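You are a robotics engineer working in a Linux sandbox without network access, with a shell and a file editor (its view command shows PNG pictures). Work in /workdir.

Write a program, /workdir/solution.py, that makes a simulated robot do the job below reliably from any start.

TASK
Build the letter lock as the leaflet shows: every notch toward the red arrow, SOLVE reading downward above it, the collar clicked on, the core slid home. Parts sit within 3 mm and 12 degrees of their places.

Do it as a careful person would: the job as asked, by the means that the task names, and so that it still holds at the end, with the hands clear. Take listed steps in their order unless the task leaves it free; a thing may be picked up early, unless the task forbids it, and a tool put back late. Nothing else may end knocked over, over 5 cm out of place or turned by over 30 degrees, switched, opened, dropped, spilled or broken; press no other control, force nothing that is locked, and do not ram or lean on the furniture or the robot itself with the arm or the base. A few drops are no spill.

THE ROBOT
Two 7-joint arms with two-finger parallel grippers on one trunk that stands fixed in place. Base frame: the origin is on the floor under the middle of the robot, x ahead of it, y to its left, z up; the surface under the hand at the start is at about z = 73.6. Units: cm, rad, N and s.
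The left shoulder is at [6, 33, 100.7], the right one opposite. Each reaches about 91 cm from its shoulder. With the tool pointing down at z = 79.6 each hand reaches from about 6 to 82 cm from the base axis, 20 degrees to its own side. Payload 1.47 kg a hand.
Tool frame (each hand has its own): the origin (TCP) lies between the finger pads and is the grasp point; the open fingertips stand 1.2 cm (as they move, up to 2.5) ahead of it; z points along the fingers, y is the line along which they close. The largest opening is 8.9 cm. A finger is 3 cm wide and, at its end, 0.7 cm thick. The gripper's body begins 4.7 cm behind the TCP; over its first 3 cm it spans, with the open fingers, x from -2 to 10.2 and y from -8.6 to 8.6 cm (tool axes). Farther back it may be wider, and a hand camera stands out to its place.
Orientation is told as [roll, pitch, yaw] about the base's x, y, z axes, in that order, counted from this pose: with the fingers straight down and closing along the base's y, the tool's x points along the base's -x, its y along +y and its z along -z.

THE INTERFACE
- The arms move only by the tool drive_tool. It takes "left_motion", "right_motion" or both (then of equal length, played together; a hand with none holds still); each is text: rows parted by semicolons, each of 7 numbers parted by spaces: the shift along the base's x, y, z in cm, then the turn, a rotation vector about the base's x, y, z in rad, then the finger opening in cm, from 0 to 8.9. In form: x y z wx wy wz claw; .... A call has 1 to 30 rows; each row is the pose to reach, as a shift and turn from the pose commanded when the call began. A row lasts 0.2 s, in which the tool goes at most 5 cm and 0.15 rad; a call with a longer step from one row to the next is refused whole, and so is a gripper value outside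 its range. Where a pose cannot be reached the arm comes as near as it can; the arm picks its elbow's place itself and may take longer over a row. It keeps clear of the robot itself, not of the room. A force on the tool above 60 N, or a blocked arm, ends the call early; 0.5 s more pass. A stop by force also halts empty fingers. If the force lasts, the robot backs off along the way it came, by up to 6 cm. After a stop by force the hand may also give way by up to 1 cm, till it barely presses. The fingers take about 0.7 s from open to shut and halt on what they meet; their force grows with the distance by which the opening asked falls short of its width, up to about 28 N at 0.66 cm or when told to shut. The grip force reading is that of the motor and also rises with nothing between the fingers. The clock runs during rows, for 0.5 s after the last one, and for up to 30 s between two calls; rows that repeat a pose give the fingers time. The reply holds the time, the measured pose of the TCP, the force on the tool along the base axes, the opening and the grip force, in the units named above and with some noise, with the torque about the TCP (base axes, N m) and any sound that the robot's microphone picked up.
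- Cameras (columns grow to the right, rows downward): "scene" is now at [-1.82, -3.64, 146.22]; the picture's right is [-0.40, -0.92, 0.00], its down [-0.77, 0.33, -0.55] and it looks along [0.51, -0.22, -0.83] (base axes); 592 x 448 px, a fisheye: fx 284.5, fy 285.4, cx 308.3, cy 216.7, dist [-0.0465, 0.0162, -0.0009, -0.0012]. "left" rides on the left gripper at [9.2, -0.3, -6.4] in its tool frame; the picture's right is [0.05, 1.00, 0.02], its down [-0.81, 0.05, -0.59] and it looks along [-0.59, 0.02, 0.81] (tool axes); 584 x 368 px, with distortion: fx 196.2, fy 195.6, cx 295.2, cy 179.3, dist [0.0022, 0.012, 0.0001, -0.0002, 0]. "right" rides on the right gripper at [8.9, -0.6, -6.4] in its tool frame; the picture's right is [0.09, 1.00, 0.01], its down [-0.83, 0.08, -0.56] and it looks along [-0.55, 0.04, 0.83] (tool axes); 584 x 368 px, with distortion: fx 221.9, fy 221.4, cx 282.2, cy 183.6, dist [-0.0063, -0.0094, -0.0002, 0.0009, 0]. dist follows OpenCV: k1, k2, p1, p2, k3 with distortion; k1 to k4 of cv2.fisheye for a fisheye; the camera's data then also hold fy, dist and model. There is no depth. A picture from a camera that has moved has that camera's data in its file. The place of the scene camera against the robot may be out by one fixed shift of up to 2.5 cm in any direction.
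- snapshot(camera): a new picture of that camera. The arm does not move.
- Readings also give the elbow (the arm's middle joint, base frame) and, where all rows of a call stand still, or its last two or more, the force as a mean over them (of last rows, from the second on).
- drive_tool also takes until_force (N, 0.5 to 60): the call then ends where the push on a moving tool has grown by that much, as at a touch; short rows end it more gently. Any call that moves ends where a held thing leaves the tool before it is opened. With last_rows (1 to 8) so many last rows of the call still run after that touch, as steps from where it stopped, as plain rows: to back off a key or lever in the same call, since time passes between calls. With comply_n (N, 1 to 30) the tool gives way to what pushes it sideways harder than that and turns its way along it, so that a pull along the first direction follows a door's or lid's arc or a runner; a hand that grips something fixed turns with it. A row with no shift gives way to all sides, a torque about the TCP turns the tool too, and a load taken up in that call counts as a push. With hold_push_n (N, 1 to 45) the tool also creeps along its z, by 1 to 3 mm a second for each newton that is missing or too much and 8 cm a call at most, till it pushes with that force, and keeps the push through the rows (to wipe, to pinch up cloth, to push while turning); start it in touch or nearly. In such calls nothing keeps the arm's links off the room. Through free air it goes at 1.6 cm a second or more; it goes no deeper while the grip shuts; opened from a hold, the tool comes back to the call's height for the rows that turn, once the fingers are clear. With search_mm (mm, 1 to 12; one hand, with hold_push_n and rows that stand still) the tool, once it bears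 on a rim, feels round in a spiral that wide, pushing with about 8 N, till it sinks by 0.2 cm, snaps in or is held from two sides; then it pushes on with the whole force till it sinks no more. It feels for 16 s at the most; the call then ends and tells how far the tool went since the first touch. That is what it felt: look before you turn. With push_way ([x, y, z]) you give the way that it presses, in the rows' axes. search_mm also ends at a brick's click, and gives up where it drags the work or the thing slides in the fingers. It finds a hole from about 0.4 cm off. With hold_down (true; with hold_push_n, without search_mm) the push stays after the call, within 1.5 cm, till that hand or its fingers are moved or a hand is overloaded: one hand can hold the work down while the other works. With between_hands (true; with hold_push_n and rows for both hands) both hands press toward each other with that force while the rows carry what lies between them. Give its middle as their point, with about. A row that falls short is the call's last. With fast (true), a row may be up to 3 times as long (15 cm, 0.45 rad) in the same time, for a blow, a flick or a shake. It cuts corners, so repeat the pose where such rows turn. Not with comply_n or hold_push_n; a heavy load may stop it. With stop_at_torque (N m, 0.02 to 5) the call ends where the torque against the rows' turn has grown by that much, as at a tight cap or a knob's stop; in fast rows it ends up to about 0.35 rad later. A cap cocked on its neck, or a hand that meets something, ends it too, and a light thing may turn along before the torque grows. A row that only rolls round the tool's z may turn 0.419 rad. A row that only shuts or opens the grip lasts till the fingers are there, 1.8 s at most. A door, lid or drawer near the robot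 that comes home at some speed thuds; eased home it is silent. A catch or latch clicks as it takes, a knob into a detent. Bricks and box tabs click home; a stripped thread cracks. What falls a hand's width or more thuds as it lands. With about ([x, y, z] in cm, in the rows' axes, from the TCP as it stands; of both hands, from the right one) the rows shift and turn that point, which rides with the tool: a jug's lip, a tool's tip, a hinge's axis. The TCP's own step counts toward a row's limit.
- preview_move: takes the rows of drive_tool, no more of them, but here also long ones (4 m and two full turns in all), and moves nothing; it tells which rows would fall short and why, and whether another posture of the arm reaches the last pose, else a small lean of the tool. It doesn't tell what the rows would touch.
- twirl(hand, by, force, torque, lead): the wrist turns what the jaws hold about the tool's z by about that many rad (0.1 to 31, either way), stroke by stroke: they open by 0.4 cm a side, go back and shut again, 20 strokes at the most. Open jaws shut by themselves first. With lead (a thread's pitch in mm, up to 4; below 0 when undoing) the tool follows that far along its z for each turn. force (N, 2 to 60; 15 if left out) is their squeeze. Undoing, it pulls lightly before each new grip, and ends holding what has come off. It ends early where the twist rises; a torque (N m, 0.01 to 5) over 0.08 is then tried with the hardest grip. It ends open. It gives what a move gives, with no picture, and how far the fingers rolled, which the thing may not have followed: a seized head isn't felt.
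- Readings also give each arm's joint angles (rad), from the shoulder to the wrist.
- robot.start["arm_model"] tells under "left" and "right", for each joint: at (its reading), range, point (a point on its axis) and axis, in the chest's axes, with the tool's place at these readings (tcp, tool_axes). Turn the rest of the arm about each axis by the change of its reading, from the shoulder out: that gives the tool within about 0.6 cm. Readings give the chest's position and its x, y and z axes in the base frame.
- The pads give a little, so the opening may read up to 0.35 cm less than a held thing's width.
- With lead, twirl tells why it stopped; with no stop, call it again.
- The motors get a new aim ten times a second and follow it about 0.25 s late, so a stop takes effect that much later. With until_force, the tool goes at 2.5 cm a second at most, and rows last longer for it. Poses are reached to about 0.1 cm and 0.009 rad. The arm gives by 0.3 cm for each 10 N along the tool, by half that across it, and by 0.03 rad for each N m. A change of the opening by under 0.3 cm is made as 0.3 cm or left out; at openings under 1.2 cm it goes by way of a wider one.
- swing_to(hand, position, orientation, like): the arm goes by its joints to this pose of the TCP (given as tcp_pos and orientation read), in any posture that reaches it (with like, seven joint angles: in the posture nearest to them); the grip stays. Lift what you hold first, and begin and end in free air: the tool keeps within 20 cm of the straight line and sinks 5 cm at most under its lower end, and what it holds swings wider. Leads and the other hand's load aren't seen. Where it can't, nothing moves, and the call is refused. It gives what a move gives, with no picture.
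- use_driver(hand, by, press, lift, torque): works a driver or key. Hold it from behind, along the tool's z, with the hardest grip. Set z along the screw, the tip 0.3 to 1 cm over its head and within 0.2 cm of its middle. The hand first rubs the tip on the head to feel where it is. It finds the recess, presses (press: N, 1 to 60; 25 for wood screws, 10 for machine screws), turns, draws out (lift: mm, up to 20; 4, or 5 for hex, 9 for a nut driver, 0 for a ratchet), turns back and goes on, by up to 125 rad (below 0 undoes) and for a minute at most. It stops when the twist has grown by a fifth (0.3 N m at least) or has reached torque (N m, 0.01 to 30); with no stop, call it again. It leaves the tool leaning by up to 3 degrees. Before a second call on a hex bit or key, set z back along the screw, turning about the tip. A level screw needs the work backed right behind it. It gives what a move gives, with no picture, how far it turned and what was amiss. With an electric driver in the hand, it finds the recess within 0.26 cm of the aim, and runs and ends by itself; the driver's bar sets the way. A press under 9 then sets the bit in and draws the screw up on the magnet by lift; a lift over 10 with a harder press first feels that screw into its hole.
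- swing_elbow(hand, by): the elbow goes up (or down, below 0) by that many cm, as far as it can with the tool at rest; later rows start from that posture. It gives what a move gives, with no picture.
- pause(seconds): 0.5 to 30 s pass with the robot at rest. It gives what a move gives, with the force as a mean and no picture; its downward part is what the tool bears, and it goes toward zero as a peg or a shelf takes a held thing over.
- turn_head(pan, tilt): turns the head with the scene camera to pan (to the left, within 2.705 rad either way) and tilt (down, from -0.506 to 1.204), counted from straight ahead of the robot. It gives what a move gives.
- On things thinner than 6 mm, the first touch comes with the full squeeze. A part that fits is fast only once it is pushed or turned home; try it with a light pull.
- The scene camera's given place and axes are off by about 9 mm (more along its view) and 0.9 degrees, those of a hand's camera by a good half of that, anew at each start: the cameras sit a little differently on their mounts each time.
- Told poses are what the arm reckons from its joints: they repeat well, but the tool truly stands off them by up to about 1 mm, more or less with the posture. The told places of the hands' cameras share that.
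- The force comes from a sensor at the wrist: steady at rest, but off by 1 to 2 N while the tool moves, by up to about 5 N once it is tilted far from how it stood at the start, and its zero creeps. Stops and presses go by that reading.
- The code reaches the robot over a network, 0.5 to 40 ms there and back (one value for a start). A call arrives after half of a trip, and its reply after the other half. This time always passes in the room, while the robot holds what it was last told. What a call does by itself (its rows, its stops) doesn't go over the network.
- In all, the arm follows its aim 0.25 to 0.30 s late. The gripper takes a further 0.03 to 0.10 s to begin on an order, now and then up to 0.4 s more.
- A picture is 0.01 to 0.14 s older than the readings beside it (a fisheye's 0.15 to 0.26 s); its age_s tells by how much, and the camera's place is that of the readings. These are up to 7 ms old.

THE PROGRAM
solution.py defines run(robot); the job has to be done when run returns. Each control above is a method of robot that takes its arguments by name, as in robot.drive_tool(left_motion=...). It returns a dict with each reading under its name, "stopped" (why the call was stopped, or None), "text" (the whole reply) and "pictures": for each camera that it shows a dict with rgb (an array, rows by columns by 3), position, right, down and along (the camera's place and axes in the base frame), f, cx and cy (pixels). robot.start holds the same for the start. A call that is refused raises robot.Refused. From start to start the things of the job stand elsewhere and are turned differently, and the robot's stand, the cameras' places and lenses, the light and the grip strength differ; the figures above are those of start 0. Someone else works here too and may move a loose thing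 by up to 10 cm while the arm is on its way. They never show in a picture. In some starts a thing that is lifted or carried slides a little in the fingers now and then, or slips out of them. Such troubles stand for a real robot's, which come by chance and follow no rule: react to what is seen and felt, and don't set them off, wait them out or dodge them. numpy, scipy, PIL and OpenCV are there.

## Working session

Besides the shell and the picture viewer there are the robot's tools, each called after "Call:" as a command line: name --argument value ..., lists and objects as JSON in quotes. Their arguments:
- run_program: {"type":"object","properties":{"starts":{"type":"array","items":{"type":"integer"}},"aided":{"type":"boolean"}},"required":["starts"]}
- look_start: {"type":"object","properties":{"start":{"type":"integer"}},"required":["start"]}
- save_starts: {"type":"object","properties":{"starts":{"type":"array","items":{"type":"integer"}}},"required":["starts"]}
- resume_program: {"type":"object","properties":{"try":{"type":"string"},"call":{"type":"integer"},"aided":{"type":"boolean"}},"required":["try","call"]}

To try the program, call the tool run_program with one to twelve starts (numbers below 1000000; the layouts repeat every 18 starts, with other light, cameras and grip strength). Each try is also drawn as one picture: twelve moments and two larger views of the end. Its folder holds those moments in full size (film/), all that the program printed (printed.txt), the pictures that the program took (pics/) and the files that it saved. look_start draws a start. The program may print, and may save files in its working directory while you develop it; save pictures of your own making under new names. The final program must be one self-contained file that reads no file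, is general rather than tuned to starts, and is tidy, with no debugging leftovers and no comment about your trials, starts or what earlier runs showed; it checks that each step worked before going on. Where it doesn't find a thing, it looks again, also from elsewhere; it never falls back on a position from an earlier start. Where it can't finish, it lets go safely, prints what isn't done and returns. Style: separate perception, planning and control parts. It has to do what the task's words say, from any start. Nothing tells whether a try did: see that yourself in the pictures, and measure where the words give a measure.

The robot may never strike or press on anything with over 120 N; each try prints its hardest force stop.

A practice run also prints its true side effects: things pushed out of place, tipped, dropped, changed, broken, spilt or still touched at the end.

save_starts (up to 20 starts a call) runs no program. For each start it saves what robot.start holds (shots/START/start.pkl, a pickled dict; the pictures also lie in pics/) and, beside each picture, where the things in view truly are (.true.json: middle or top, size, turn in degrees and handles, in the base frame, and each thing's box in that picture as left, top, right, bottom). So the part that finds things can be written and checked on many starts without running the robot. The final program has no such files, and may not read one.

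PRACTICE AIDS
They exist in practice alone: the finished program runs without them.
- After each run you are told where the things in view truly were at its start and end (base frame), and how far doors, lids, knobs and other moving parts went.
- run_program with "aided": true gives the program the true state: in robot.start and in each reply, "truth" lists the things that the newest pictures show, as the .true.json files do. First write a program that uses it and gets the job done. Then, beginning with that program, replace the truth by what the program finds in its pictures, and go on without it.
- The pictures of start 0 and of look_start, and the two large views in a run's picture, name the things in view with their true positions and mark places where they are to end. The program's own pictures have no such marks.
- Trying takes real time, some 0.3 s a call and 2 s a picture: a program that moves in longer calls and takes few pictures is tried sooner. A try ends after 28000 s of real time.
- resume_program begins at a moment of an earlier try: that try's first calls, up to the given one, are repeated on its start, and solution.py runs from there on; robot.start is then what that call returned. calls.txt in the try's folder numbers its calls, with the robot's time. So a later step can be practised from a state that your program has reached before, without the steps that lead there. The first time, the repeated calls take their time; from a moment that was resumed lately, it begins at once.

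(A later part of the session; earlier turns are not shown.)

```bash
cd /workdir && cat src/25_plan_view.py src/27_find.py src/28_letters.py
```

```text
class PlanView:
    """The pictures laid onto a piece of a plane: x runs down the rows, y along the columns."""

    def __init__(self, pictures, plane, half, per_cm):
        self.plane, self.per_cm, self.half = plane, per_cm, np.ceil(half)
        x, y = (np.arange(-h, h) + 0.5 for h in self.half)
        grid = plane.outward(np.stack(np.meshgrid(x, y, [0.0], indexing="ij"), -1)[:, :, 0])
        self.size, self.layers = (len(x) * per_cm, len(y) * per_cm), []
        for picture in pictures:
            rays = picture.pose.p - grid
            detail = np.maximum(rays @ plane.R[:, 2], 0) / np.linalg.norm(rays, axis=-1) ** 3
            weight = 1000 * detail * picture.shows(grid)
            if weight.any():
                pixels = self.enlarged(np.clip(picture.project(grid), -1e4, 1e4))
                image = cv2.remap(picture.rgb, pixels, None, cv2.INTER_CUBIC, borderMode=cv2.BORDER_REPLICATE)
                self.layers.append((np.maximum(image, 0), self.enlarged(weight)[..., None]))

    def enlarged(self, coarse):
        return cv2.resize(coarse.astype(np.float32), self.size[::-1])

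    def blend(self, feature):
        """The mean of a feature over the pictures, where near and square-on ones count most."""
        total, weights = 0 * feature(np.ones((*self.size, 3), np.float32)), 1e-3
        for image, weight in self.layers:
            total, weights = total + weight * feature(image), weights + weight
        return total / weights

    def scan(self, image, stencil, spins, count=1, scale=1.0):
        """The best places for a stencil, as (score, pose).  stencil(spin) gives points and values."""
        scores = []
        for spin in spins:
            points, values = stencil(spin)
            cells = np.rint((points @ about_z(spin).T)[:, :2] * scale * self.per_cm).astype(int)
            middle = np.abs(cells).max(0)
            kernel = np.zeros((*(2 * middle + 1), image.shape[2]), np.float32)
            np.add.at(kernel, tuple((cells + middle).T), values)
            scores.append(sum(cv2.filter2D(image[..., i], -1, kernel[..., i], borderType=cv2.BORDER_REPLICATE)
                              for i in range(image.shape[2])))
        best, which = np.max(scores, axis=0), np.argmax(scores, axis=0)
        return [(best[cell], self.plane @ Pose([*(np.add(cell, 0.5) / self.per_cm - self.half), 0],
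                                               about_z(spins[which[cell]])))
                for cell in peaks(best, 3 * self.per_cm, count)]


def peaks(scores, apart, count):
    """The cells of the highest local maxima."""
    cells = np.argwhere(scores == cv2.dilate(scores, np.ones((apart, apart), np.uint8)))
    return [tuple(cell) for cell in cells[np.argsort(-scores[tuple(cells.T)])[:count]]]


def greenness(image):
    return np.clip(np.log((image[..., 1:2] + 12) / (image[..., :1] + 12)), -0.4, 0.4)


def blueness(image):
    return np.log((image[..., 2:] + 12) / (image[..., :1] + 12))


def patch_stencil(inner, outer):
    """Weighs a rectangle (x0, x1, y0, y1) against what lies round it within a larger one."""
    x, y = (v.ravel() for v in np.meshgrid(np.arange(*outer[:2], 0.3), np.arange(*outer[2:], 0.3)))
    inside = (x > inner[0]) & (x < inner[1]) & (y > inner[2]) & (y < inner[3])
    return lambda spin: (np.c_[x, y, 0 * x], (inside / inside.sum() - ~inside / (~inside).sum())[:, None])


def nearest(pictures, body, count):
    """The pictures that show the body best."""
    points = body.outward(body.shape.points[::len(body.shape.points) // 25])
    return sorted(pictures, key=lambda picture: picture.shows(points) @ (
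        -1 / ((points - picture.pose.p) ** 2).sum(1)))[:count]


def best_of(bodies, pictures, around=()):
    return max(bodies, key=lambda body: support(body, pictures, around))


def find_board(pictures, level):
    """The green board, roughly, if its top lies near this level."""
    view = PlanView(pictures, Pose([52, 0, level]), (50, 90), 1)
    image, found = view.blend(greenness), []
    for scale in (0.9, 0.95, 1.0):
        x, y = BOARD_HALF * scale - 0.4
        stencil = patch_stencil((-x, x, -y, y), (-x - 4, x + 4, -y - 4, y + 4))
        score, pose = view.scan(image, stencil, np.radians(np.arange(-40, 41, 1.5)))[0]
        found.append((score, Body(BOARD, pose, scale)))
    score, board = max(found, key=lambda entry: entry[0])
    return board if score > 0.15 else None


def find_stand(pictures, board):
    """The stand, roughly: the one large patch on the board that is not green."""
    view = PlanView(pictures, board.pose.raised(1.5), BOARD_HALF * board.scale + 1, 2)
    stencil = patch_stencil((-6, 6, -6, 6), (-8.5, 8.5, -8.5, 8.5))
    pose = view.scan(-view.blend(greenness), stencil, np.radians(np.arange(0, 90, 4)))[0][1]
    stand = Body(STAND, pose.raised(-1.5), board.scale)
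    trials = []
    for quarter in range(4):
        turned = stand.at(stand.pose.spun(quarter * np.pi / 2))
        fits = [(search(turned, [picture], play(1.3, 1.0, 0.01, 0.12)), picture)
                for picture in nearest(pictures, stand, 4)]
        trials.append((sum(support(body, [picture]) for body, picture in fits), fits[0][0]))
    pose = max(trials, key=lambda trial: trial[0])[1].pose
    return stand.at(Pose([*pose.p[:2], board.pose.p[2]], about_z(pose.yaw)))


def calibrate(bodies, pictures, reaches):
    """Fits bodies that stand level on the board together with the places of the hand cameras.

    The bodies share their height and scale.  Each picture may be off a little on its own.
    """
    mounts = pictures[0].mounts
    first_body, first_picture = 14, 14 + 3 * len(bodies)
    freedom = np.r_[np.tile([0.4] * 3 + [0.008] * 3, 2), 1.0, 0.03, np.tile([1.0, 1.0, 0.1], len(bodies)),
                    np.tile([0.03] * 3 + [0.001] * 3, len(pictures))]
    for reach in reaches:
        rates, matches = [], []
        for (i, body), (j, picture) in product(enumerate(bodies), enumerate(pictures)):
            outline = Outline(body, picture)
            if outline.weights.sum() < 25:
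                continue
            if reach < 3:
                matches.append(outline.match(reach))
            else:
                found = search(body, [picture], reach * play(0.15, 0.12, 0.001, 0.05 / body.shape.radius))
                pixels = picture.project(found.outward(outline.model))
                matches.append((((pixels - outline.pixels) * outline.normals).sum(1),
                                outline.weights * np.maximum(picture.edges_across(pixels, outline.normals), 0)))
            rows, of_camera = np.zeros((len(outline.model), len(freedom))), -outline.rates_about(picture.pose)[:, :6]
            for start, block in ((6 * HANDS.index(picture.camera), of_camera), (12, outline.rates[:, [2, 6]]),
                                 (first_body + 3 * i, outline.rates[:, [0, 1, 5]]), (first_picture + 6 * j, of_camera)):
                rows[:, start:start + block.shape[1]] = block
            rates.append(rows * freedom)
        moved = np.zeros(len(freedom))
        moved[:12] = np.concatenate([mounts[hand].twist for hand in HANDS])
        step = freedom * robust_step(np.vstack(rates), *np.hstack(matches), reach, moved / freedom)
        for hand, twist in zip(HANDS, step[:12].reshape(2, 6)):
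            mounts[hand] = mounts[hand].nudged(twist)
        bodies = [changed(body, np.array([x, y, step[12], 0, 0, spin, step[13]]))
                  for body, (x, y, spin) in zip(bodies, step[first_body:first_picture].reshape(-1, 3))]
    return bodies


def edginess(image):
    return edge_maps(image, 1.0, 1.3)[1]


def rim_stencil(shape):
    """Weighs the edges of the shape's top face."""
    top = shape.points[:, 2] > shape.height - 0.01
    shares = np.linalg.norm(shape.tangents[top], axis=1, keepdims=True)
    normals = shape.faces[top, 0]
    return lambda spin: (shape.points[top], doubled((normals @ about_z(spin).T)[:, 1::-1]) * shares / shares.sum())


def resting_planes(board):
    """Where a part can lie: on the board, on the table, or aslant on the board's edge."""
    half, drop = BOARD_HALF * board.scale, BOARD_HEIGHT * board.scale
    planes = [(board.pose, half + 3.5), (board.pose.raised(-drop), half + 16)]
    for quarter, slope in product(range(4), (0.3, 0.39, 0.48, 0.57)):
        out, along = np.roll(half, quarter)
        edge = board.pose.spun(quarter * np.pi / 2) @ Pose([out, 0, 0], turn([0, slope, 0]))
        planes.append((edge @ Pose([drop / np.sin(slope) - 2.6, 0, 0]), np.array([4.0, along + 4])))
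    return planes


def loose_play(body):
    """A part that lies level can only be off within its plane."""
    return play(0.25, 0.3, 0.15, 0.12) if body.pose.tilt > 0.1 else play(0.25, 0.03, 0.003, 0.12)


def orient(body, pictures, around=()):
    """Turns the body to where its notch, or its row of pegs, shows."""
    if body.shape is RING:
        return body
    spins = np.linspace(0, 2 * np.pi, body.shape.sides or 48, endpoint=False)
    return max((body.at(body.pose.spun(spin)) for spin in spins), key=lambda turned: merit(turned, pictures, around))


def greyness(body, pictures, board):
    """How blue against red the part's top is, with the felt beside it to cancel the colour cast."""
    top = body.outward(np.insert(circle(2.3), 2, body.shape.height, axis=1))
    felt = board.outward([(x, y, 0) for x in range(-15, 16, 2) for y in range(-39, 40, 2)])

    def tint(picture, points):
        colours = picture.colours(points[picture.shows(points)]) + 5
        return np.median(np.log(colours[:, 2] / colours[:, 0]))

    return np.mean([tint(picture, top) - tint(picture, felt) for picture in nearest(pictures, body, 3)
                    if picture.shows(top).any() and picture.shows(felt).any()] or [-np.inf])


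def rim_hints(shapes, pictures, scale, planes, centre, radius):
    """Bodies on these planes whose rims seem to show; near the centre, if a radius is given."""
    hints = []
    for (plane, half), height in product(planes, {round(2.6 * shape.height) / 2.6 for shape in shapes}):
        low, high = -half, half
        if radius:
            middle = plane.inward(centre)[:2]
            low, high = np.maximum(low, middle - radius - 3.5), np.minimum(high, middle + radius + 3.5)
        if np.any(high - low < 7):
            continue
        view = PlanView(pictures, plane @ Pose([*(low + high) / 2, height * scale]), (high - low) / 2, 7)
        edges = view.blend(edginess)
        for shape in (shape for shape in shapes if abs(shape.height - height) < 0.2):
            spins = np.arange(0, SIXTH, 0.105) if shape.sides else [0.0]
            hints += [(score, Body(shape, pose @ Pose(-height * scale * UP), scale))
                      for score, pose in view.scan(edges, rim_stencil(shape), spins, 16, scale) if score > 0.17]
    return [body for score, body in hints
            if not any(score < 0.7 * rival and other.pose.distance_to(body.pose) < 2 for rival, other in hints)]


def lies_flat(body, board):
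    return body.pose.tilt < 0.1 and board.inward(body.pose.p)[2] < 0.6


def fit_propped(body, pictures, around):
    """Fits a part that may lie on or lean against something, at any slope."""
    starts = [Pose(body.top, turn(0.35 * heading(i * SIXTH)) @ body.pose.R) @ Pose(-body.height * UP) for i in range(6)]
    best = best_of([fit(body.at(pose), pictures, play(0.4, 0.4, 0.2, 0.15), around) for pose in starts], pictures, around)
    return fit(best, pictures, play(0.25, 0.3, 0.15, 0.12), around)


def find_parts(shapes, pictures, board, around, centre=None, radius=None):
    """The flat parts of these shapes that the pictures show, within the radius if one is given.

    A part counts as propped up only if that fits much better than lying on a resting plane.
    """
    found = []
    aslant = [(board.pose.raised(1.2), BOARD_HALF + 5), (board.pose.raised(-0.8), BOARD_HALF + 12)]
    for planes, propped in ((resting_planes(board), False), (aslant, True)):
        for hint in rim_hints(shapes, pictures, board.scale, planes, centre, radius):
            if propped and any(share > 0.55 and body.pose.distance_to(hint.pose) < 2 for share, body, _ in found):
                continue
            views = nearest(pictures, hint, 3)
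            body = fit_propped(hint, views, around) if propped else fit(hint, views, loose_play(hint), around)
            if lies_flat(body, board) == (lies_flat(hint, board) and not propped):
                found.append((support(body, views, around) * (0.8 if propped else 1), body, views))
    parts = []
    for share, body, views in sorted(found, key=lambda entry: -entry[0]):
        DBG.append((share, min((np.linalg.norm((body.top - other.top)[:2]) for other in parts), default=99), body))  # dev
        if share > SEEN and all(np.linalg.norm((body.top - other.top)[:2]) > 1.8 for other in parts):
            parts.append(refine(orient(body, views, around), views, loose_play(body), around))
    return parts


def find_again(part, pictures, board, around):
    """Whatever fits best of the part as it is and the like parts found close to it."""
    others = find_parts([part.shape], pictures, board, around, part.pose.p, 2.0)
    return best_of([part, *(other for other in others if other.pose.distance_to(part.pose) < 3)], pictures, around)


def column_votes(picture, feet, radius, height):
    """How well both sides of an upright column show, for each of these places of its foot."""
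    bearing, dip = np.meshgrid(np.arange(-3.4, 3.4, 0.0025), np.arange(0, 1.5, 0.015))
    rays = np.dstack([np.cos(bearing), np.sin(bearing), -np.tan(dip)])
    pixels = picture.project(picture.pose.p + rays)
    normals = unit(np.gradient(pixels, axis=0)[..., ::-1] * [1, -1])
    summed = np.cumsum(picture.edges_across(pixels, normals), axis=0, dtype=np.float32)[..., None]
    x, y, z = np.moveaxis(feet - picture.pose.p, -1, 0)
    distance = np.hypot(x, y) + 1e-3
    top, foot = (np.clip(np.arctan2(-z - level, distance), 0, 1.45) / 0.015 for level in (height, 0))
    sides = [(np.arctan2(y, x) + side * radius / distance + 3.4) / 0.0025 for side in (1, -1)]
    votes = [sample(summed, np.dstack([side, foot])) - sample(summed, np.dstack([side, top])) for side in sides]
    return np.clip(np.array(votes)[..., 0] / (foot - top + 5), 0, None).prod(0) ** 0.5


def standing_hints(pictures, board):
    """Poses in which the core might stand upright, on the board or beside it."""
    half = BOARD_HALF * board.scale
    x, y = np.meshgrid(*(np.arange(-h - 14, h + 14, 0.125) for h in half))
    beside = (np.abs(x) > half[0]) | (np.abs(y) > half[1])
    feet = board.pose.outward(np.dstack([x, y, -BOARD_HEIGHT * board.scale * beside]))
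    votes = sum(column_votes(picture, feet, SHAFT_RADIUS * board.scale, SHAFT * board.scale) for picture in pictures)
    return [Pose(feet[cell]) for cell in peaks(votes, 16, 6)]


def ruddiness(image):
    """How much redder narrow things are than what lies round them."""
    red = cv2.blur(np.maximum(np.log((image[..., 0] + 5) / (image[..., 1] + 5)), 0.2), (3, 3))
    narrow = cv2.morphologyEx(red, cv2.MORPH_TOPHAT, cv2.getStructuringElement(cv2.MORPH_ELLIPSE, (15, 15)))
    return np.minimum(narrow, 0.25)[..., None]


def toppled_hints(pictures, board, leaflet):
    """Poses in which the core might lie, or lean from the board's edge against the leaflet."""
    planes = [(board.pose.raised(height), BOARD_HALF + 14) for height in (0.0, 1.3, 2.6)]
    edge = Pose(board.outward([BOARD_HALF[0] + 0.6, 0, -0.6]), board.pose.R)
    planes += [(edge @ Pose(R=turn([0, -slope, 0])) @ Pose([6, board.pose.inward(leaflet.p)[1], 0]), (14, 26))
               for slope in (0.4, 0.6, 0.8, 1.0)]
    stencil, found = patch_stencil((-6.3, 6.3, -1, 1), (-9, 9, -3, 3)), []
    for plane, half in planes:
        view = PlanView(pictures, plane, half, 3)
        found += view.scan(view.blend(ruddiness), stencil, np.radians(np.arange(0, 180, 5)), 3)
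    lying = Pose([-CORE.height / 2 * board.scale, 0, 0], turn([0, np.pi / 2, 0]))
    return [pose.spun(spin) @ lying for score, pose in sorted(found, key=lambda entry: -entry[0])[:4] for spin in (0, np.pi)]


def find_core(hints, freedom, pictures, stand):
    """The core at whichever of these rough poses the pictures bear out."""
    for pose in hints:
        core = Body(CORE, pose, stand.scale)
        views = nearest(pictures, core, 4)
        core = fit(core, views, freedom, [stand])
        if core.pose.distance_to(stand.pose) > 5 and support(core, views, [stand]) > SEEN / 2:
            core = fit(orient(core, views[:3], [stand]), views, loose_play(core), [stand])
            if all(support(body, views, [stand]) > SEEN for body in (core, replace(core, shape=CORE_HEAD))):
                return core
    return None


def find_leaflet(pictures, board):
    """The middle of the leaflet's lower edge, behind the board, with x pointing backward."""
    behind = Pose([BOARD_HALF[0] * board.scale + 14, 0, 0.5 - BOARD_HEIGHT])
    view = PlanView(pictures, board.pose @ behind, (13, 45), 2)
    x, y = np.meshgrid([-1.5, -1, -0.5, 0.5, 1, 1.5], np.arange(-20.5, 20.5, 0.25))
    stencil = np.c_[x.ravel(), y.ravel(), 0 * x.ravel()], np.sign(x).reshape(-1, 1)
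    return view.scan(view.blend(blueness), lambda spin: stencil, np.radians(np.arange(-24, 25, 1)))[0][1].raised(-0.5)


def find_box(pictures, board):
    """The middle of the rim of the cardboard box beside the board."""
    view = PlanView(pictures, board.pose @ Pose([22, BOARD_HALF[1] * board.scale + 16, 5.5]), (28, 20), 3)
    return max((view.scan(view.blend(edginess), rim_stencil(BOX_RIM), [0.0], 1, scale)[0]
                for scale in (0.94, 0.97, 1.0, 1.03, 1.06)), key=lambda entry: entry[0])[1]


# The letters as pen strokes (0.1 mm), in their order round a ring: counterclockwise from its x.
GLYPHS = {"A": [[(-17, -46), (-8, 46), (8, 46), (17, -46)], [(-12, -27), (12, -27)]],
          "E": [[(13, 43), (-12, 43), (-12, -43), (14, -43)], [(-12, 1), (11, 1)]],
          "L": [[(-7, 49), (-7, -47)], [(-7, -44), (17, -44)]],
          "O": [[(-8, 43), (-15, 33), (-15, -33), (-8, -43), (8, -43), (15, -33), (15, 33), (8, 43), (-8, 43)]],
          "S": [[(16, 28), (11, 42), (-11, 42), (-16, 20), (16, -14), (14, -42), (-12, -42), (-15, -21)]],
          "V": [[(-17, 46), (-5, -45), (5, -45), (17, 46)]]}


def glyph(letter):
    """The letter's ink on the middle of a ring's face, in cells of 0.2 mm."""
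    strokes = [np.int32(line) * np.int32([1, -1]) + np.int32([66, 51]) for line in GLYPHS[letter]]
    ink = cv2.polylines(np.zeros((103, 133), np.float32), strokes, False, 1, 16)
    return cv2.resize(np.pad(ink, ((9, 9), (0, 0))), (66, 60), interpolation=cv2.INTER_AREA)


def letter_scores(ring, picture, around=()):
    """For each face of the ring, how likely each letter is; larger and closer matches count more."""
    across, up = np.meshgrid(np.linspace(-0.55, 0.55, 56), np.linspace(0.47, -0.47, 48))
    patch = np.dstack([np.full_like(up, RING.width / 2), across, up + RING.height / 2])
    scores = np.zeros((6, 6))
    for face in range(6):
        points = ring.outward(patch @ about_z(face * SIXTH).T)
        corners = points[::47, ::55].reshape(-1, 3)
        sides = picture.project(corners[1:3]) - picture.project(corners[0])
        area = np.linalg.det(sides)
        if area < 15 or not picture.shows(corners).all() or any(b.hides(corners, picture.pose.p).any() for b in around):
            continue
        grey = picture.colours(points).mean(-1)
        ink = 1 - grey / (grey[:, np.r_[:7, -7:0]].mean(1, keepdims=True) + 1)
        pixels_away = np.dstack(np.meshgrid(np.arange(-15, 16) / 55, np.arange(-15, 16) / 47)) @ sides
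        blur = np.exp(-(pixels_away ** 2).sum(-1))
        for i, letter in enumerate(GLYPHS):
            model = cv2.filter2D(glyph(letter), -1, blur, borderType=cv2.BORDER_CONSTANT)
            likeness = np.clip(cv2.matchTemplate(model, ink, cv2.TM_CCOEFF_NORMED).max(), 0, 0.999)
            scores[face, i] = -area / 50 * np.log(1 - likeness ** 2)
    return scores


def read_ring(ring, pictures, around=(), margin=0.0):
    """The ring with its x turned to the first letter, and which way up it is, where the letters are clear."""
    totals = []
    for pose in (ring.pose, ring.pose @ Pose(ring.height * UP, turn([np.pi, 0, 0]))):
        scores = sum(letter_scores(ring.at(pose), picture, around) for picture in pictures)
        totals.append([np.trace(np.roll(scores, -face, axis=0)) for face in range(6)])
    margin and note("  letters", np.round(np.array(totals).ravel(), 1))  # dev
    totals = np.array(totals) + margin * (np.arange(6) == 0)
    totals[int(ring.upside_down)] += 0.3
    flipped, face = np.unravel_index(totals.argmax(), totals.shape)
    return replace(ring, pose=ring.pose.spun((-face if flipped else face) * SIXTH), upside_down=bool(flipped))


def read_collar(collar, pictures):
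    """The collar, which is upside down if its red arrow does not show."""
    top = collar.outward(np.insert(circle(2.3), 2, COLLAR.height, axis=1))
    colours = np.array([picture.colours(top) for picture in pictures]) + 5
    redness = np.log(colours[..., 0] / colours[..., 1])
    note("  red", (redness.max(1) - np.median(redness, axis=1)).max())  # dev
    return replace(collar, upside_down=bool((redness.max(1) - np.median(redness, axis=1)).max() < 0.18))
```

```bash
cd /workdir && cat src/30_bench.py src/40_kin.py src/45_room.py
```

```text
@dataclass
class Bench:
    """What is known about the things on the table."""

    board: Body
    stand: Body
    leaflet: Pose
    box: Pose
    loose: list = field(default_factory=list)
    mounted: list = field(default_factory=list)  # placed in the stand's frame

    @property
    def scale(self):
        return self.board.scale

    @property
    def lock(self):
        """The stand and everything on it."""
        return [self.stand, *(part.at(self.stand.pose @ part.pose) for part in self.mounted)]

    @property
    def lock_top(self):
        """As much of the lock as can hide the next part."""
        return [self.stand, *self.lock[1:][-2:]]

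    def lying(self, *shapes):
        return [part for part in self.loose if part.shape in shapes]

    def hiding(self, shape):
        """The things that are tall enough to hide a part of this shape."""
        return [self.stand, *(self.lying(CORE) if shape is not CORE else [])]

    def covered(self, part):
        """Whether another part lies on this one."""
        return any(other.pose.distance_to(part.pose) < (other.width + part.width) / 2
                   and other.pose.p[2] > part.pose.p[2] + 0.3 for other in self.lying(SPACER, TUMBLER, RING, COLLAR))

    def level_of(self, part):
        return self.stand.inward(part.pose.p)[2]

    def threaded(self, part):
        x, y, z = self.stand.inward(part.pose.p)
        return np.hypot(x, y) < POST_RADIUS and z < POST_TOP - 0.4


def find_bench(pictures):
    """Finds the fixed things, the stand and the parts, and calibrates the hand cameras on them."""
    board = find_board(pictures, ROUGH_LEVEL)
    if not board:
        raise Trouble("the board is not to be seen")
    board, stand = calibrate([board, find_stand(pictures, board)], pictures, (8, 4, 2, 1))
    if min(support(body, pictures) for body in (board, stand)) < SEEN:
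        raise Trouble("the stand is not to be seen")
    bench = Bench(board, stand, find_leaflet(pictures, board), find_box(pictures, board))
    loose = find_loose(pictures, bench)
    on_board = [part for part in loose if part.pose.tilt < 0.05 and abs(board.inward(part.pose.p)[2]) < 0.3]
    levelled = [part.at(Pose([*part.pose.p[:2], board.pose.p[2]], about_z(part.pose.yaw))) for part in on_board]
    bench.board, bench.stand, *levelled = calibrate([board, stand, *levelled], pictures, (1.5, 0.8))
    bench.loose = levelled + [replace(part, scale=bench.scale) for part in loose if part not in on_board]
    return bench


def find_any_core(pictures, bench):
    return (find_core(standing_hints(pictures, bench.board), play(0.15), pictures, bench.stand)
            or find_core(toppled_hints(pictures, bench.board, bench.leaflet), play(0.8, 0.5, 0.1), pictures, bench.stand))


def find_loose(pictures, bench):
    """All the parts that lie about.  Of the round ones, the greyest is the collar, unless that is missing."""
    cores = [core for core in [find_any_core(pictures, bench)] if core]
    around = [bench.stand, *cores]
    parts = [part for part in find_parts([SPACER, TUMBLER, RING, COLLAR], pictures, bench.board, around)
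             if not bench.threaded(part)]
    discs = {part: greyness(part, pictures, bench.board) for part in parts if not part.shape.sides}
    complete = len(discs) + sum(not part.shape.sides for part in bench.mounted) > len(WORD)
    collar = max((part for part in discs if complete or discs[part] > -0.28), key=discs.get, default=None)
    loose = [*cores, *(part for part in parts if part.shape is TUMBLER),
             *(read_ring(part, pictures, around) for part in parts if part.shape is RING)]
    for disc in discs:
        part = replace(disc, shape=COLLAR if disc is collar else SPACER)
        loose.append(part if part.shape is disc.shape else find_again(part, nearest(pictures, part, 3), bench.board, around))
    return loose


def measure_stand(pictures, bench, guess, around=()):
    """The stand near the guessed pose, or None.  The base tells its turn best, the post its place."""
    around = [*around, *replace(bench, stand=guess).lock[1:]]
    stand = fit(guess, pictures, play(0.3, spin=0.01), around)
    stand = stand.at(refine(replace(stand, shape=POST), pictures, play(0.15), around).pose)
    note("  stand", stand.pose.p[:2], stand.pose.p[:2] - bench.stand.pose.p[:2], wrap(stand.pose.yaw - bench.stand.pose.yaw), support(stand, pictures, around))  # dev
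    return stand if support(stand, pictures, around) > SEEN else None


def review_bench(pictures, bench):
    """Finds the stand and the loose parts anew."""
    moved = find_stand(pictures, bench.board)
    moved = fit(moved, nearest(pictures, moved, 4), play(0.6, spin=0.1), replace(bench, stand=moved).lock[1:])
    guess = best_of([bench.stand, moved], pictures)
    stand = measure_stand(nearest(pictures, guess, 4), bench, guess)
    if not stand:
        raise Trouble("the stand is not to be seen")
    bench.stand = stand
    bench.loose = find_loose(pictures, bench)


def check_turn(part, pictures, freedom, around=()):
    """The part turned anew if its notch, pegs or letters clearly say so, and which way up it is."""
    if part.shape is RING:
        return read_ring(part, pictures, around, margin=0.3)
    turned = fit(orient(part, pictures, around), pictures, freedom, around)
    part = turned if merit(turned, pictures, around) > 1.03 * merit(part, pictures, around) else part
    return read_collar(part, pictures) if part.shape is COLLAR else part


def measure_loose(part, views, bench):
    """A loose part in the newest view, with a ring's letters read from all; None if it is gone."""
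    pictures, around = views[-1:], bench.hiding(part.shape)
    seen = fit(part, pictures, loose_play(part), around)
    if part.shape is not CORE and support(seen, pictures, around) < SURE:
        seen = find_again(seen, pictures, bench.board, around)
    seen = check_turn(seen, views if part.shape is RING else pictures, loose_play(seen), around)
    note("  seen", (part.pose.inverse() @ seen.pose).twist, support(seen, pictures, around))  # dev
    show(views[-1], [seen], around)  # dev
    return seen if support(seen, pictures, around) > SEEN else None


def measure_held(part, tool, picture, bench):
    """The part between the fingers, where it may have slid, tipped or turned; None if it is gone."""
    pictures, around, freedom = [picture], bench.lock_top, play(0.25, 0.2, 0.04, 0.06)
    seen = fit(part, pictures, freedom, around)
    if support(seen, pictures, around) < (SEEN if part.shape is CORE else SURE):
        pads = tool @ Pose([0, 0, 1.7])
        slips = [pads @ Pose([x, 0, z], turn([0, tip, 0])) @ pads.inverse()
                 for x, z in ((0, 0), (0.6, 0), (-0.6, 0), (0, 0.6)) for tip in np.linspace(-0.42, 0.42, 13)]
        seen = best_of([fit(part.at(slip @ part.pose), pictures, freedom, around) for slip in slips], pictures, around)
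        seen = fit(seen, pictures, freedom, around)
    seen = check_turn(seen, pictures, freedom, around)
    note("  held", (part.pose.inverse() @ seen.pose).twist, support(seen, pictures, around))  # dev
    show(picture, [seen])  # dev
    return seen if support(seen, pictures, around) > 0.7 * SEEN else None


def measure_threaded(part, slide, pictures, bench):
    """A part on the post: at the seat where it should be, caught up to slide above it, or askew."""
    around, freedom = bench.lock_top, play(0.1, 0.15, 0.02, 0.12)
    guesses = [part.pose.raised(height) for height in np.arange(0.4, slide + 0.3, 0.4)]
    guesses += [part.pose.spun(spin) for spin in (-0.4, -0.2, 0.2, 0.4) if part.shape.sides]
    seen = fit(part, pictures, freedom, around)
    rivals = [seen, *(fit(part.at(pose), pictures, freedom, around) for pose in guesses)]
    if len(pictures) > 1 and support(seen, pictures, around) < SURE:
        rivals.append(fit_askew(part, pictures, bench))
    rival = best_of(rivals, pictures, around)
    note("  placed", (part.pose.inverse() @ seen.pose).twist, support(seen, pictures, around), support(rival, pictures, around), (part.pose.inverse() @ rival.pose).twist)  # dev
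    if support(rival, pictures, around) > support(seen, pictures, around) + 0.08:
        seen = check_turn(rival, pictures, freedom, around)
    show(pictures[0], [seen, *around])  # dev
    return seen if support(seen, pictures, around) > 0.9 * SURE else None


def fit_askew(part, pictures, bench):
    """Fits a part that has been dropped onto the post: it lies aslant on its seat or the top, or hangs there."""
    around, freedom, top = bench.lock_top, play(0.4, 0.4, 0.15, 0.15), bench.stand.top
    rests = [(part.top, 0.0, 0.3, 0.0), (top + 0.4 * UP, 0.0, 0.15, 0.8),
             (top, 0.0, 0.55, 1.2), (top, 0.0, 1.05, 1.8), (top, 1.2, 1.35, 2.0)]
    guesses = [(Pose(pivot + out * heading(way), about_z(way) @ turn([0, tilt, 0])) @ Pose([slid, 0, -part.height / 2])).spun(spin)
               for (pivot, out, tilt, slid), way in product(rests, bench.stand.pose.yaw + np.arange(12) * SIXTH / 2)
               for spin in (np.arange(3) * SIXTH / 3 if part.shape.sides else [0])]
    best = best_of([search(part.at(pose), pictures, freedom, around) for pose in guesses], pictures, around)
    return fit(best, pictures, freedom, around)


# ======================================================================================
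# Planning
# ======================================================================================

@dataclass
class Step:
    """One part's place: the height of its underside on the stand, and its turn against the arrow."""

    name: str
    shape: Shape
    level: float
    spin: float = 0.0

    def pose(self, stand, level):
        return stand.pose @ Pose(level * stand.scale * UP, about_z(self.spin))

    def part(self, stand):
        return Body(self.shape, self.pose(stand, self.level), stand.scale)

    def is_met_by(self, part, stand):
        """A ring has to face the arrow closely, since it holds its tumbler's notch in line."""
        off = self.pose(stand, self.level).inverse() @ part.pose
        return off.p[2] < 0.3 and off.tilt < 0.08 and abs(off.yaw) < (0.07 if self.shape is RING else 0.2)


def leaflet_steps():
    steps = []
    for layer, letter in enumerate(reversed(WORD)):
        level = FLANGE_TOP + layer * LAYER
        steps += [Step(f"spacer {layer + 1}", SPACER, level),
                  Step(f"tumbler {layer + 1}", TUMBLER, level + SPACER.height),
                  Step(f"ring {letter}", RING, level + SPACER.height, -SIXTH * list(GLYPHS).index(letter))]
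    return [*steps, Step("collar", COLLAR, COLLAR_LEVEL), Step("core", CORE, FLANGE_TOP)]


class Kinematics:
    """One arm's chain of joints."""

    def __init__(self, start, hand):
        model = start["arm_model"][hand]
        chest = Pose(start["chest position"], np.array(start["chest axes"], float).T)
        self.zero = np.array(model["at"])
        self.low, self.high = np.array(model["range"]).T
        self.points = chest.outward(model["point"])
        self.axes = unit(np.array(model["axis"]) @ chest.R.T)
        self.tool = chest @ Pose(model["tcp"], np.array(model["tool_axes"]).T)

    def forward(self, joints):
        """The tool's pose, and a point on each joint's axis with that axis."""
        turns = turn(self.axes * (joints - self.zero)[:, None])
        R, p = np.eye(3), np.zeros(3)
        points, axes = np.empty((7, 3)), np.empty((7, 3))
        for i, point in enumerate(self.points):
            points[i], axes[i] = R @ point + p, R @ self.axes[i]
            R = R @ turns[i]
            p = points[i] - R @ point
        return Pose(p, R) @ self.tool, points, axes

    def solve(self, goal, joints, free=(1, 1, 1, 1, 1, 1, 1)):
        """The joint angles near the given ones that bring the tool to the goal, or None."""
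        joints = np.array(joints, float)
        for _ in range(25):
            tool, points, axes = self.forward(joints)
            miss = np.r_[(goal.p - tool.p) / 30, cv2.Rodrigues(goal.R @ tool.R.T)[0].ravel()]
            if np.abs(miss).max() < 2e-3:
                return joints
            rates = np.vstack([np.cross(axes, tool.p - points).T / 30, axes.T]) * free
            step = rates.T @ np.linalg.solve(rates @ rates.T + 1e-3 * np.eye(6), miss)
            joints += step * min(1.0, 0.5 / np.abs(step).max())
        return None

    def within_limits(self, joints, spare):
        return joints is not None and np.all((joints > self.low + spare) & (joints < self.high - spare))

    def wrist_turn(self, tool):
        """How far the tool is turned from the middle of its range (camera facing the shoulder)."""
        x, y, _ = self.points[0] - tool.outward([0, 0, -24.7])
        return wrap(tool_angles(tool.R)[0] - np.arctan2(y, x))

    def posture(self, tool, spare=0.15):
        """The joint angles for this tool pose with the elbow straight up, or None."""
        x, y, _ = tool.outward([0, 0, -24.7]) - self.points[0]
        sense = np.sign(self.axes[0, 2])
        guess = [sense * np.arctan2(y, x), 0, 0, 1.9, 0, 1.1, -sense * self.wrist_turn(tool)]
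        joints = self.solve(tool, guess, free=(1, 1, 0.3, 1, 1, 1, 1))
        return joints if self.within_limits(joints, spare) else None

    def track(self, path, joints, spare=0.03):
        """The joint angles along the path, or None if the arm cannot follow it."""
        postures = []
        for tool in path:
            joints = self.solve(tool, joints)
            if not self.within_limits(joints, spare):
                return None
            postures.append(joints)
        return postures

    def forearm_balls(self, joints):
        points = self.forward(joints)[1]
        return np.c_[np.linspace(points[3], points[5], 8), np.full(8, 6.0)]


@dataclass
class Block:
    """An obstacle: a box whose upright edges may be rounded off."""

    pose: Pose
    half: tuple
    rounding: float = 0.0

    def distance(self, points):
        beyond = np.abs(self.pose.inward(points)) - self.half
        aside = (np.linalg.norm(np.maximum(beyond[:, :2], 0), axis=1)
                 + np.minimum(beyond[:, :2].max(1), 0) - self.rounding)
        above = beyond[:, 2]
        return np.hypot(np.maximum(aside, 0), np.maximum(above, 0)) + np.minimum(np.maximum(aside, above), 0)


def column(pose, radius, height):
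    return Block(pose @ Pose(height / 2 * UP), (0, 0, height / 2), radius)


def clearance(balls, blocks):
    return min(((block.distance(balls[:, :3]) - balls[:, 3]).min() for block in blocks), default=np.inf)


def lowest(balls):
    return (balls[:, 2] - balls[:, 3]).min()


def hand_balls(tool, gap, load=None):
    """The hand with its camera, wrist and load (placed in the tool's frame), as x, y, z, radius."""
    tip, half = finger_reach(gap), gap / 2
    balls = [(9.7, 0, -7.6, 2.2), (6, 0, -10.6, 1.3), (0, 0, -6.9, 2.2), (-4.3, 0, -11, 1.8),
             (0, 0, -13.5, 4.2), (0, 0, -19, 4.8), (0, 0, -24.7, 5.0)]
    for side in (1, -1):
        balls += [(x, side * (half + 0.35), tip - back, 0.36)
                  for x in (-1.25, -0.6, 0, 0.6, 1.25) for back in (0.3, 1.2, 2.4)]
        balls += [(0, side * (half + 1.0), tip - 4.8, 1.5), (0, side * (half + 2.3), -5.0, 1.6),
                  (0, side * (half + 2.7), -7.5, 1.6), (0, side * 3, -6.9, 2.2), (0, side * 2, -10, 3.2),
                  (side * 1.7, 0, -5.0, 0.35), (-4.7, side * 0.6, -9.1, 1.3)]
    if load:
        radius = load.shape.radius
        balls += [(*load.outward((radius - 0.5) * heading(i * SIXTH) + z * UP), 0.5)
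                  for i in range(6) for z in np.arange(0.5, load.shape.height, 2.0)]
    balls = np.array(balls)
    return np.c_[tool.outward(balls[:, :3]), balls[:, 3]]


def stroke(start, goal, step=3.0):
    """Tool poses along the straight way to the goal, close enough together for one row each."""
    first = tool_angles(start.R)
    change = wrap(tool_angles(goal.R) - first)
    count = int(max(start.distance_to(goal) / step, np.abs(change).sum() / 0.14)) + 1
    return [Pose(start.p + share * (goal.p - start.p), tool_axes(*(first + share * change)))
            for share in np.arange(1, count + 1) / count]
```

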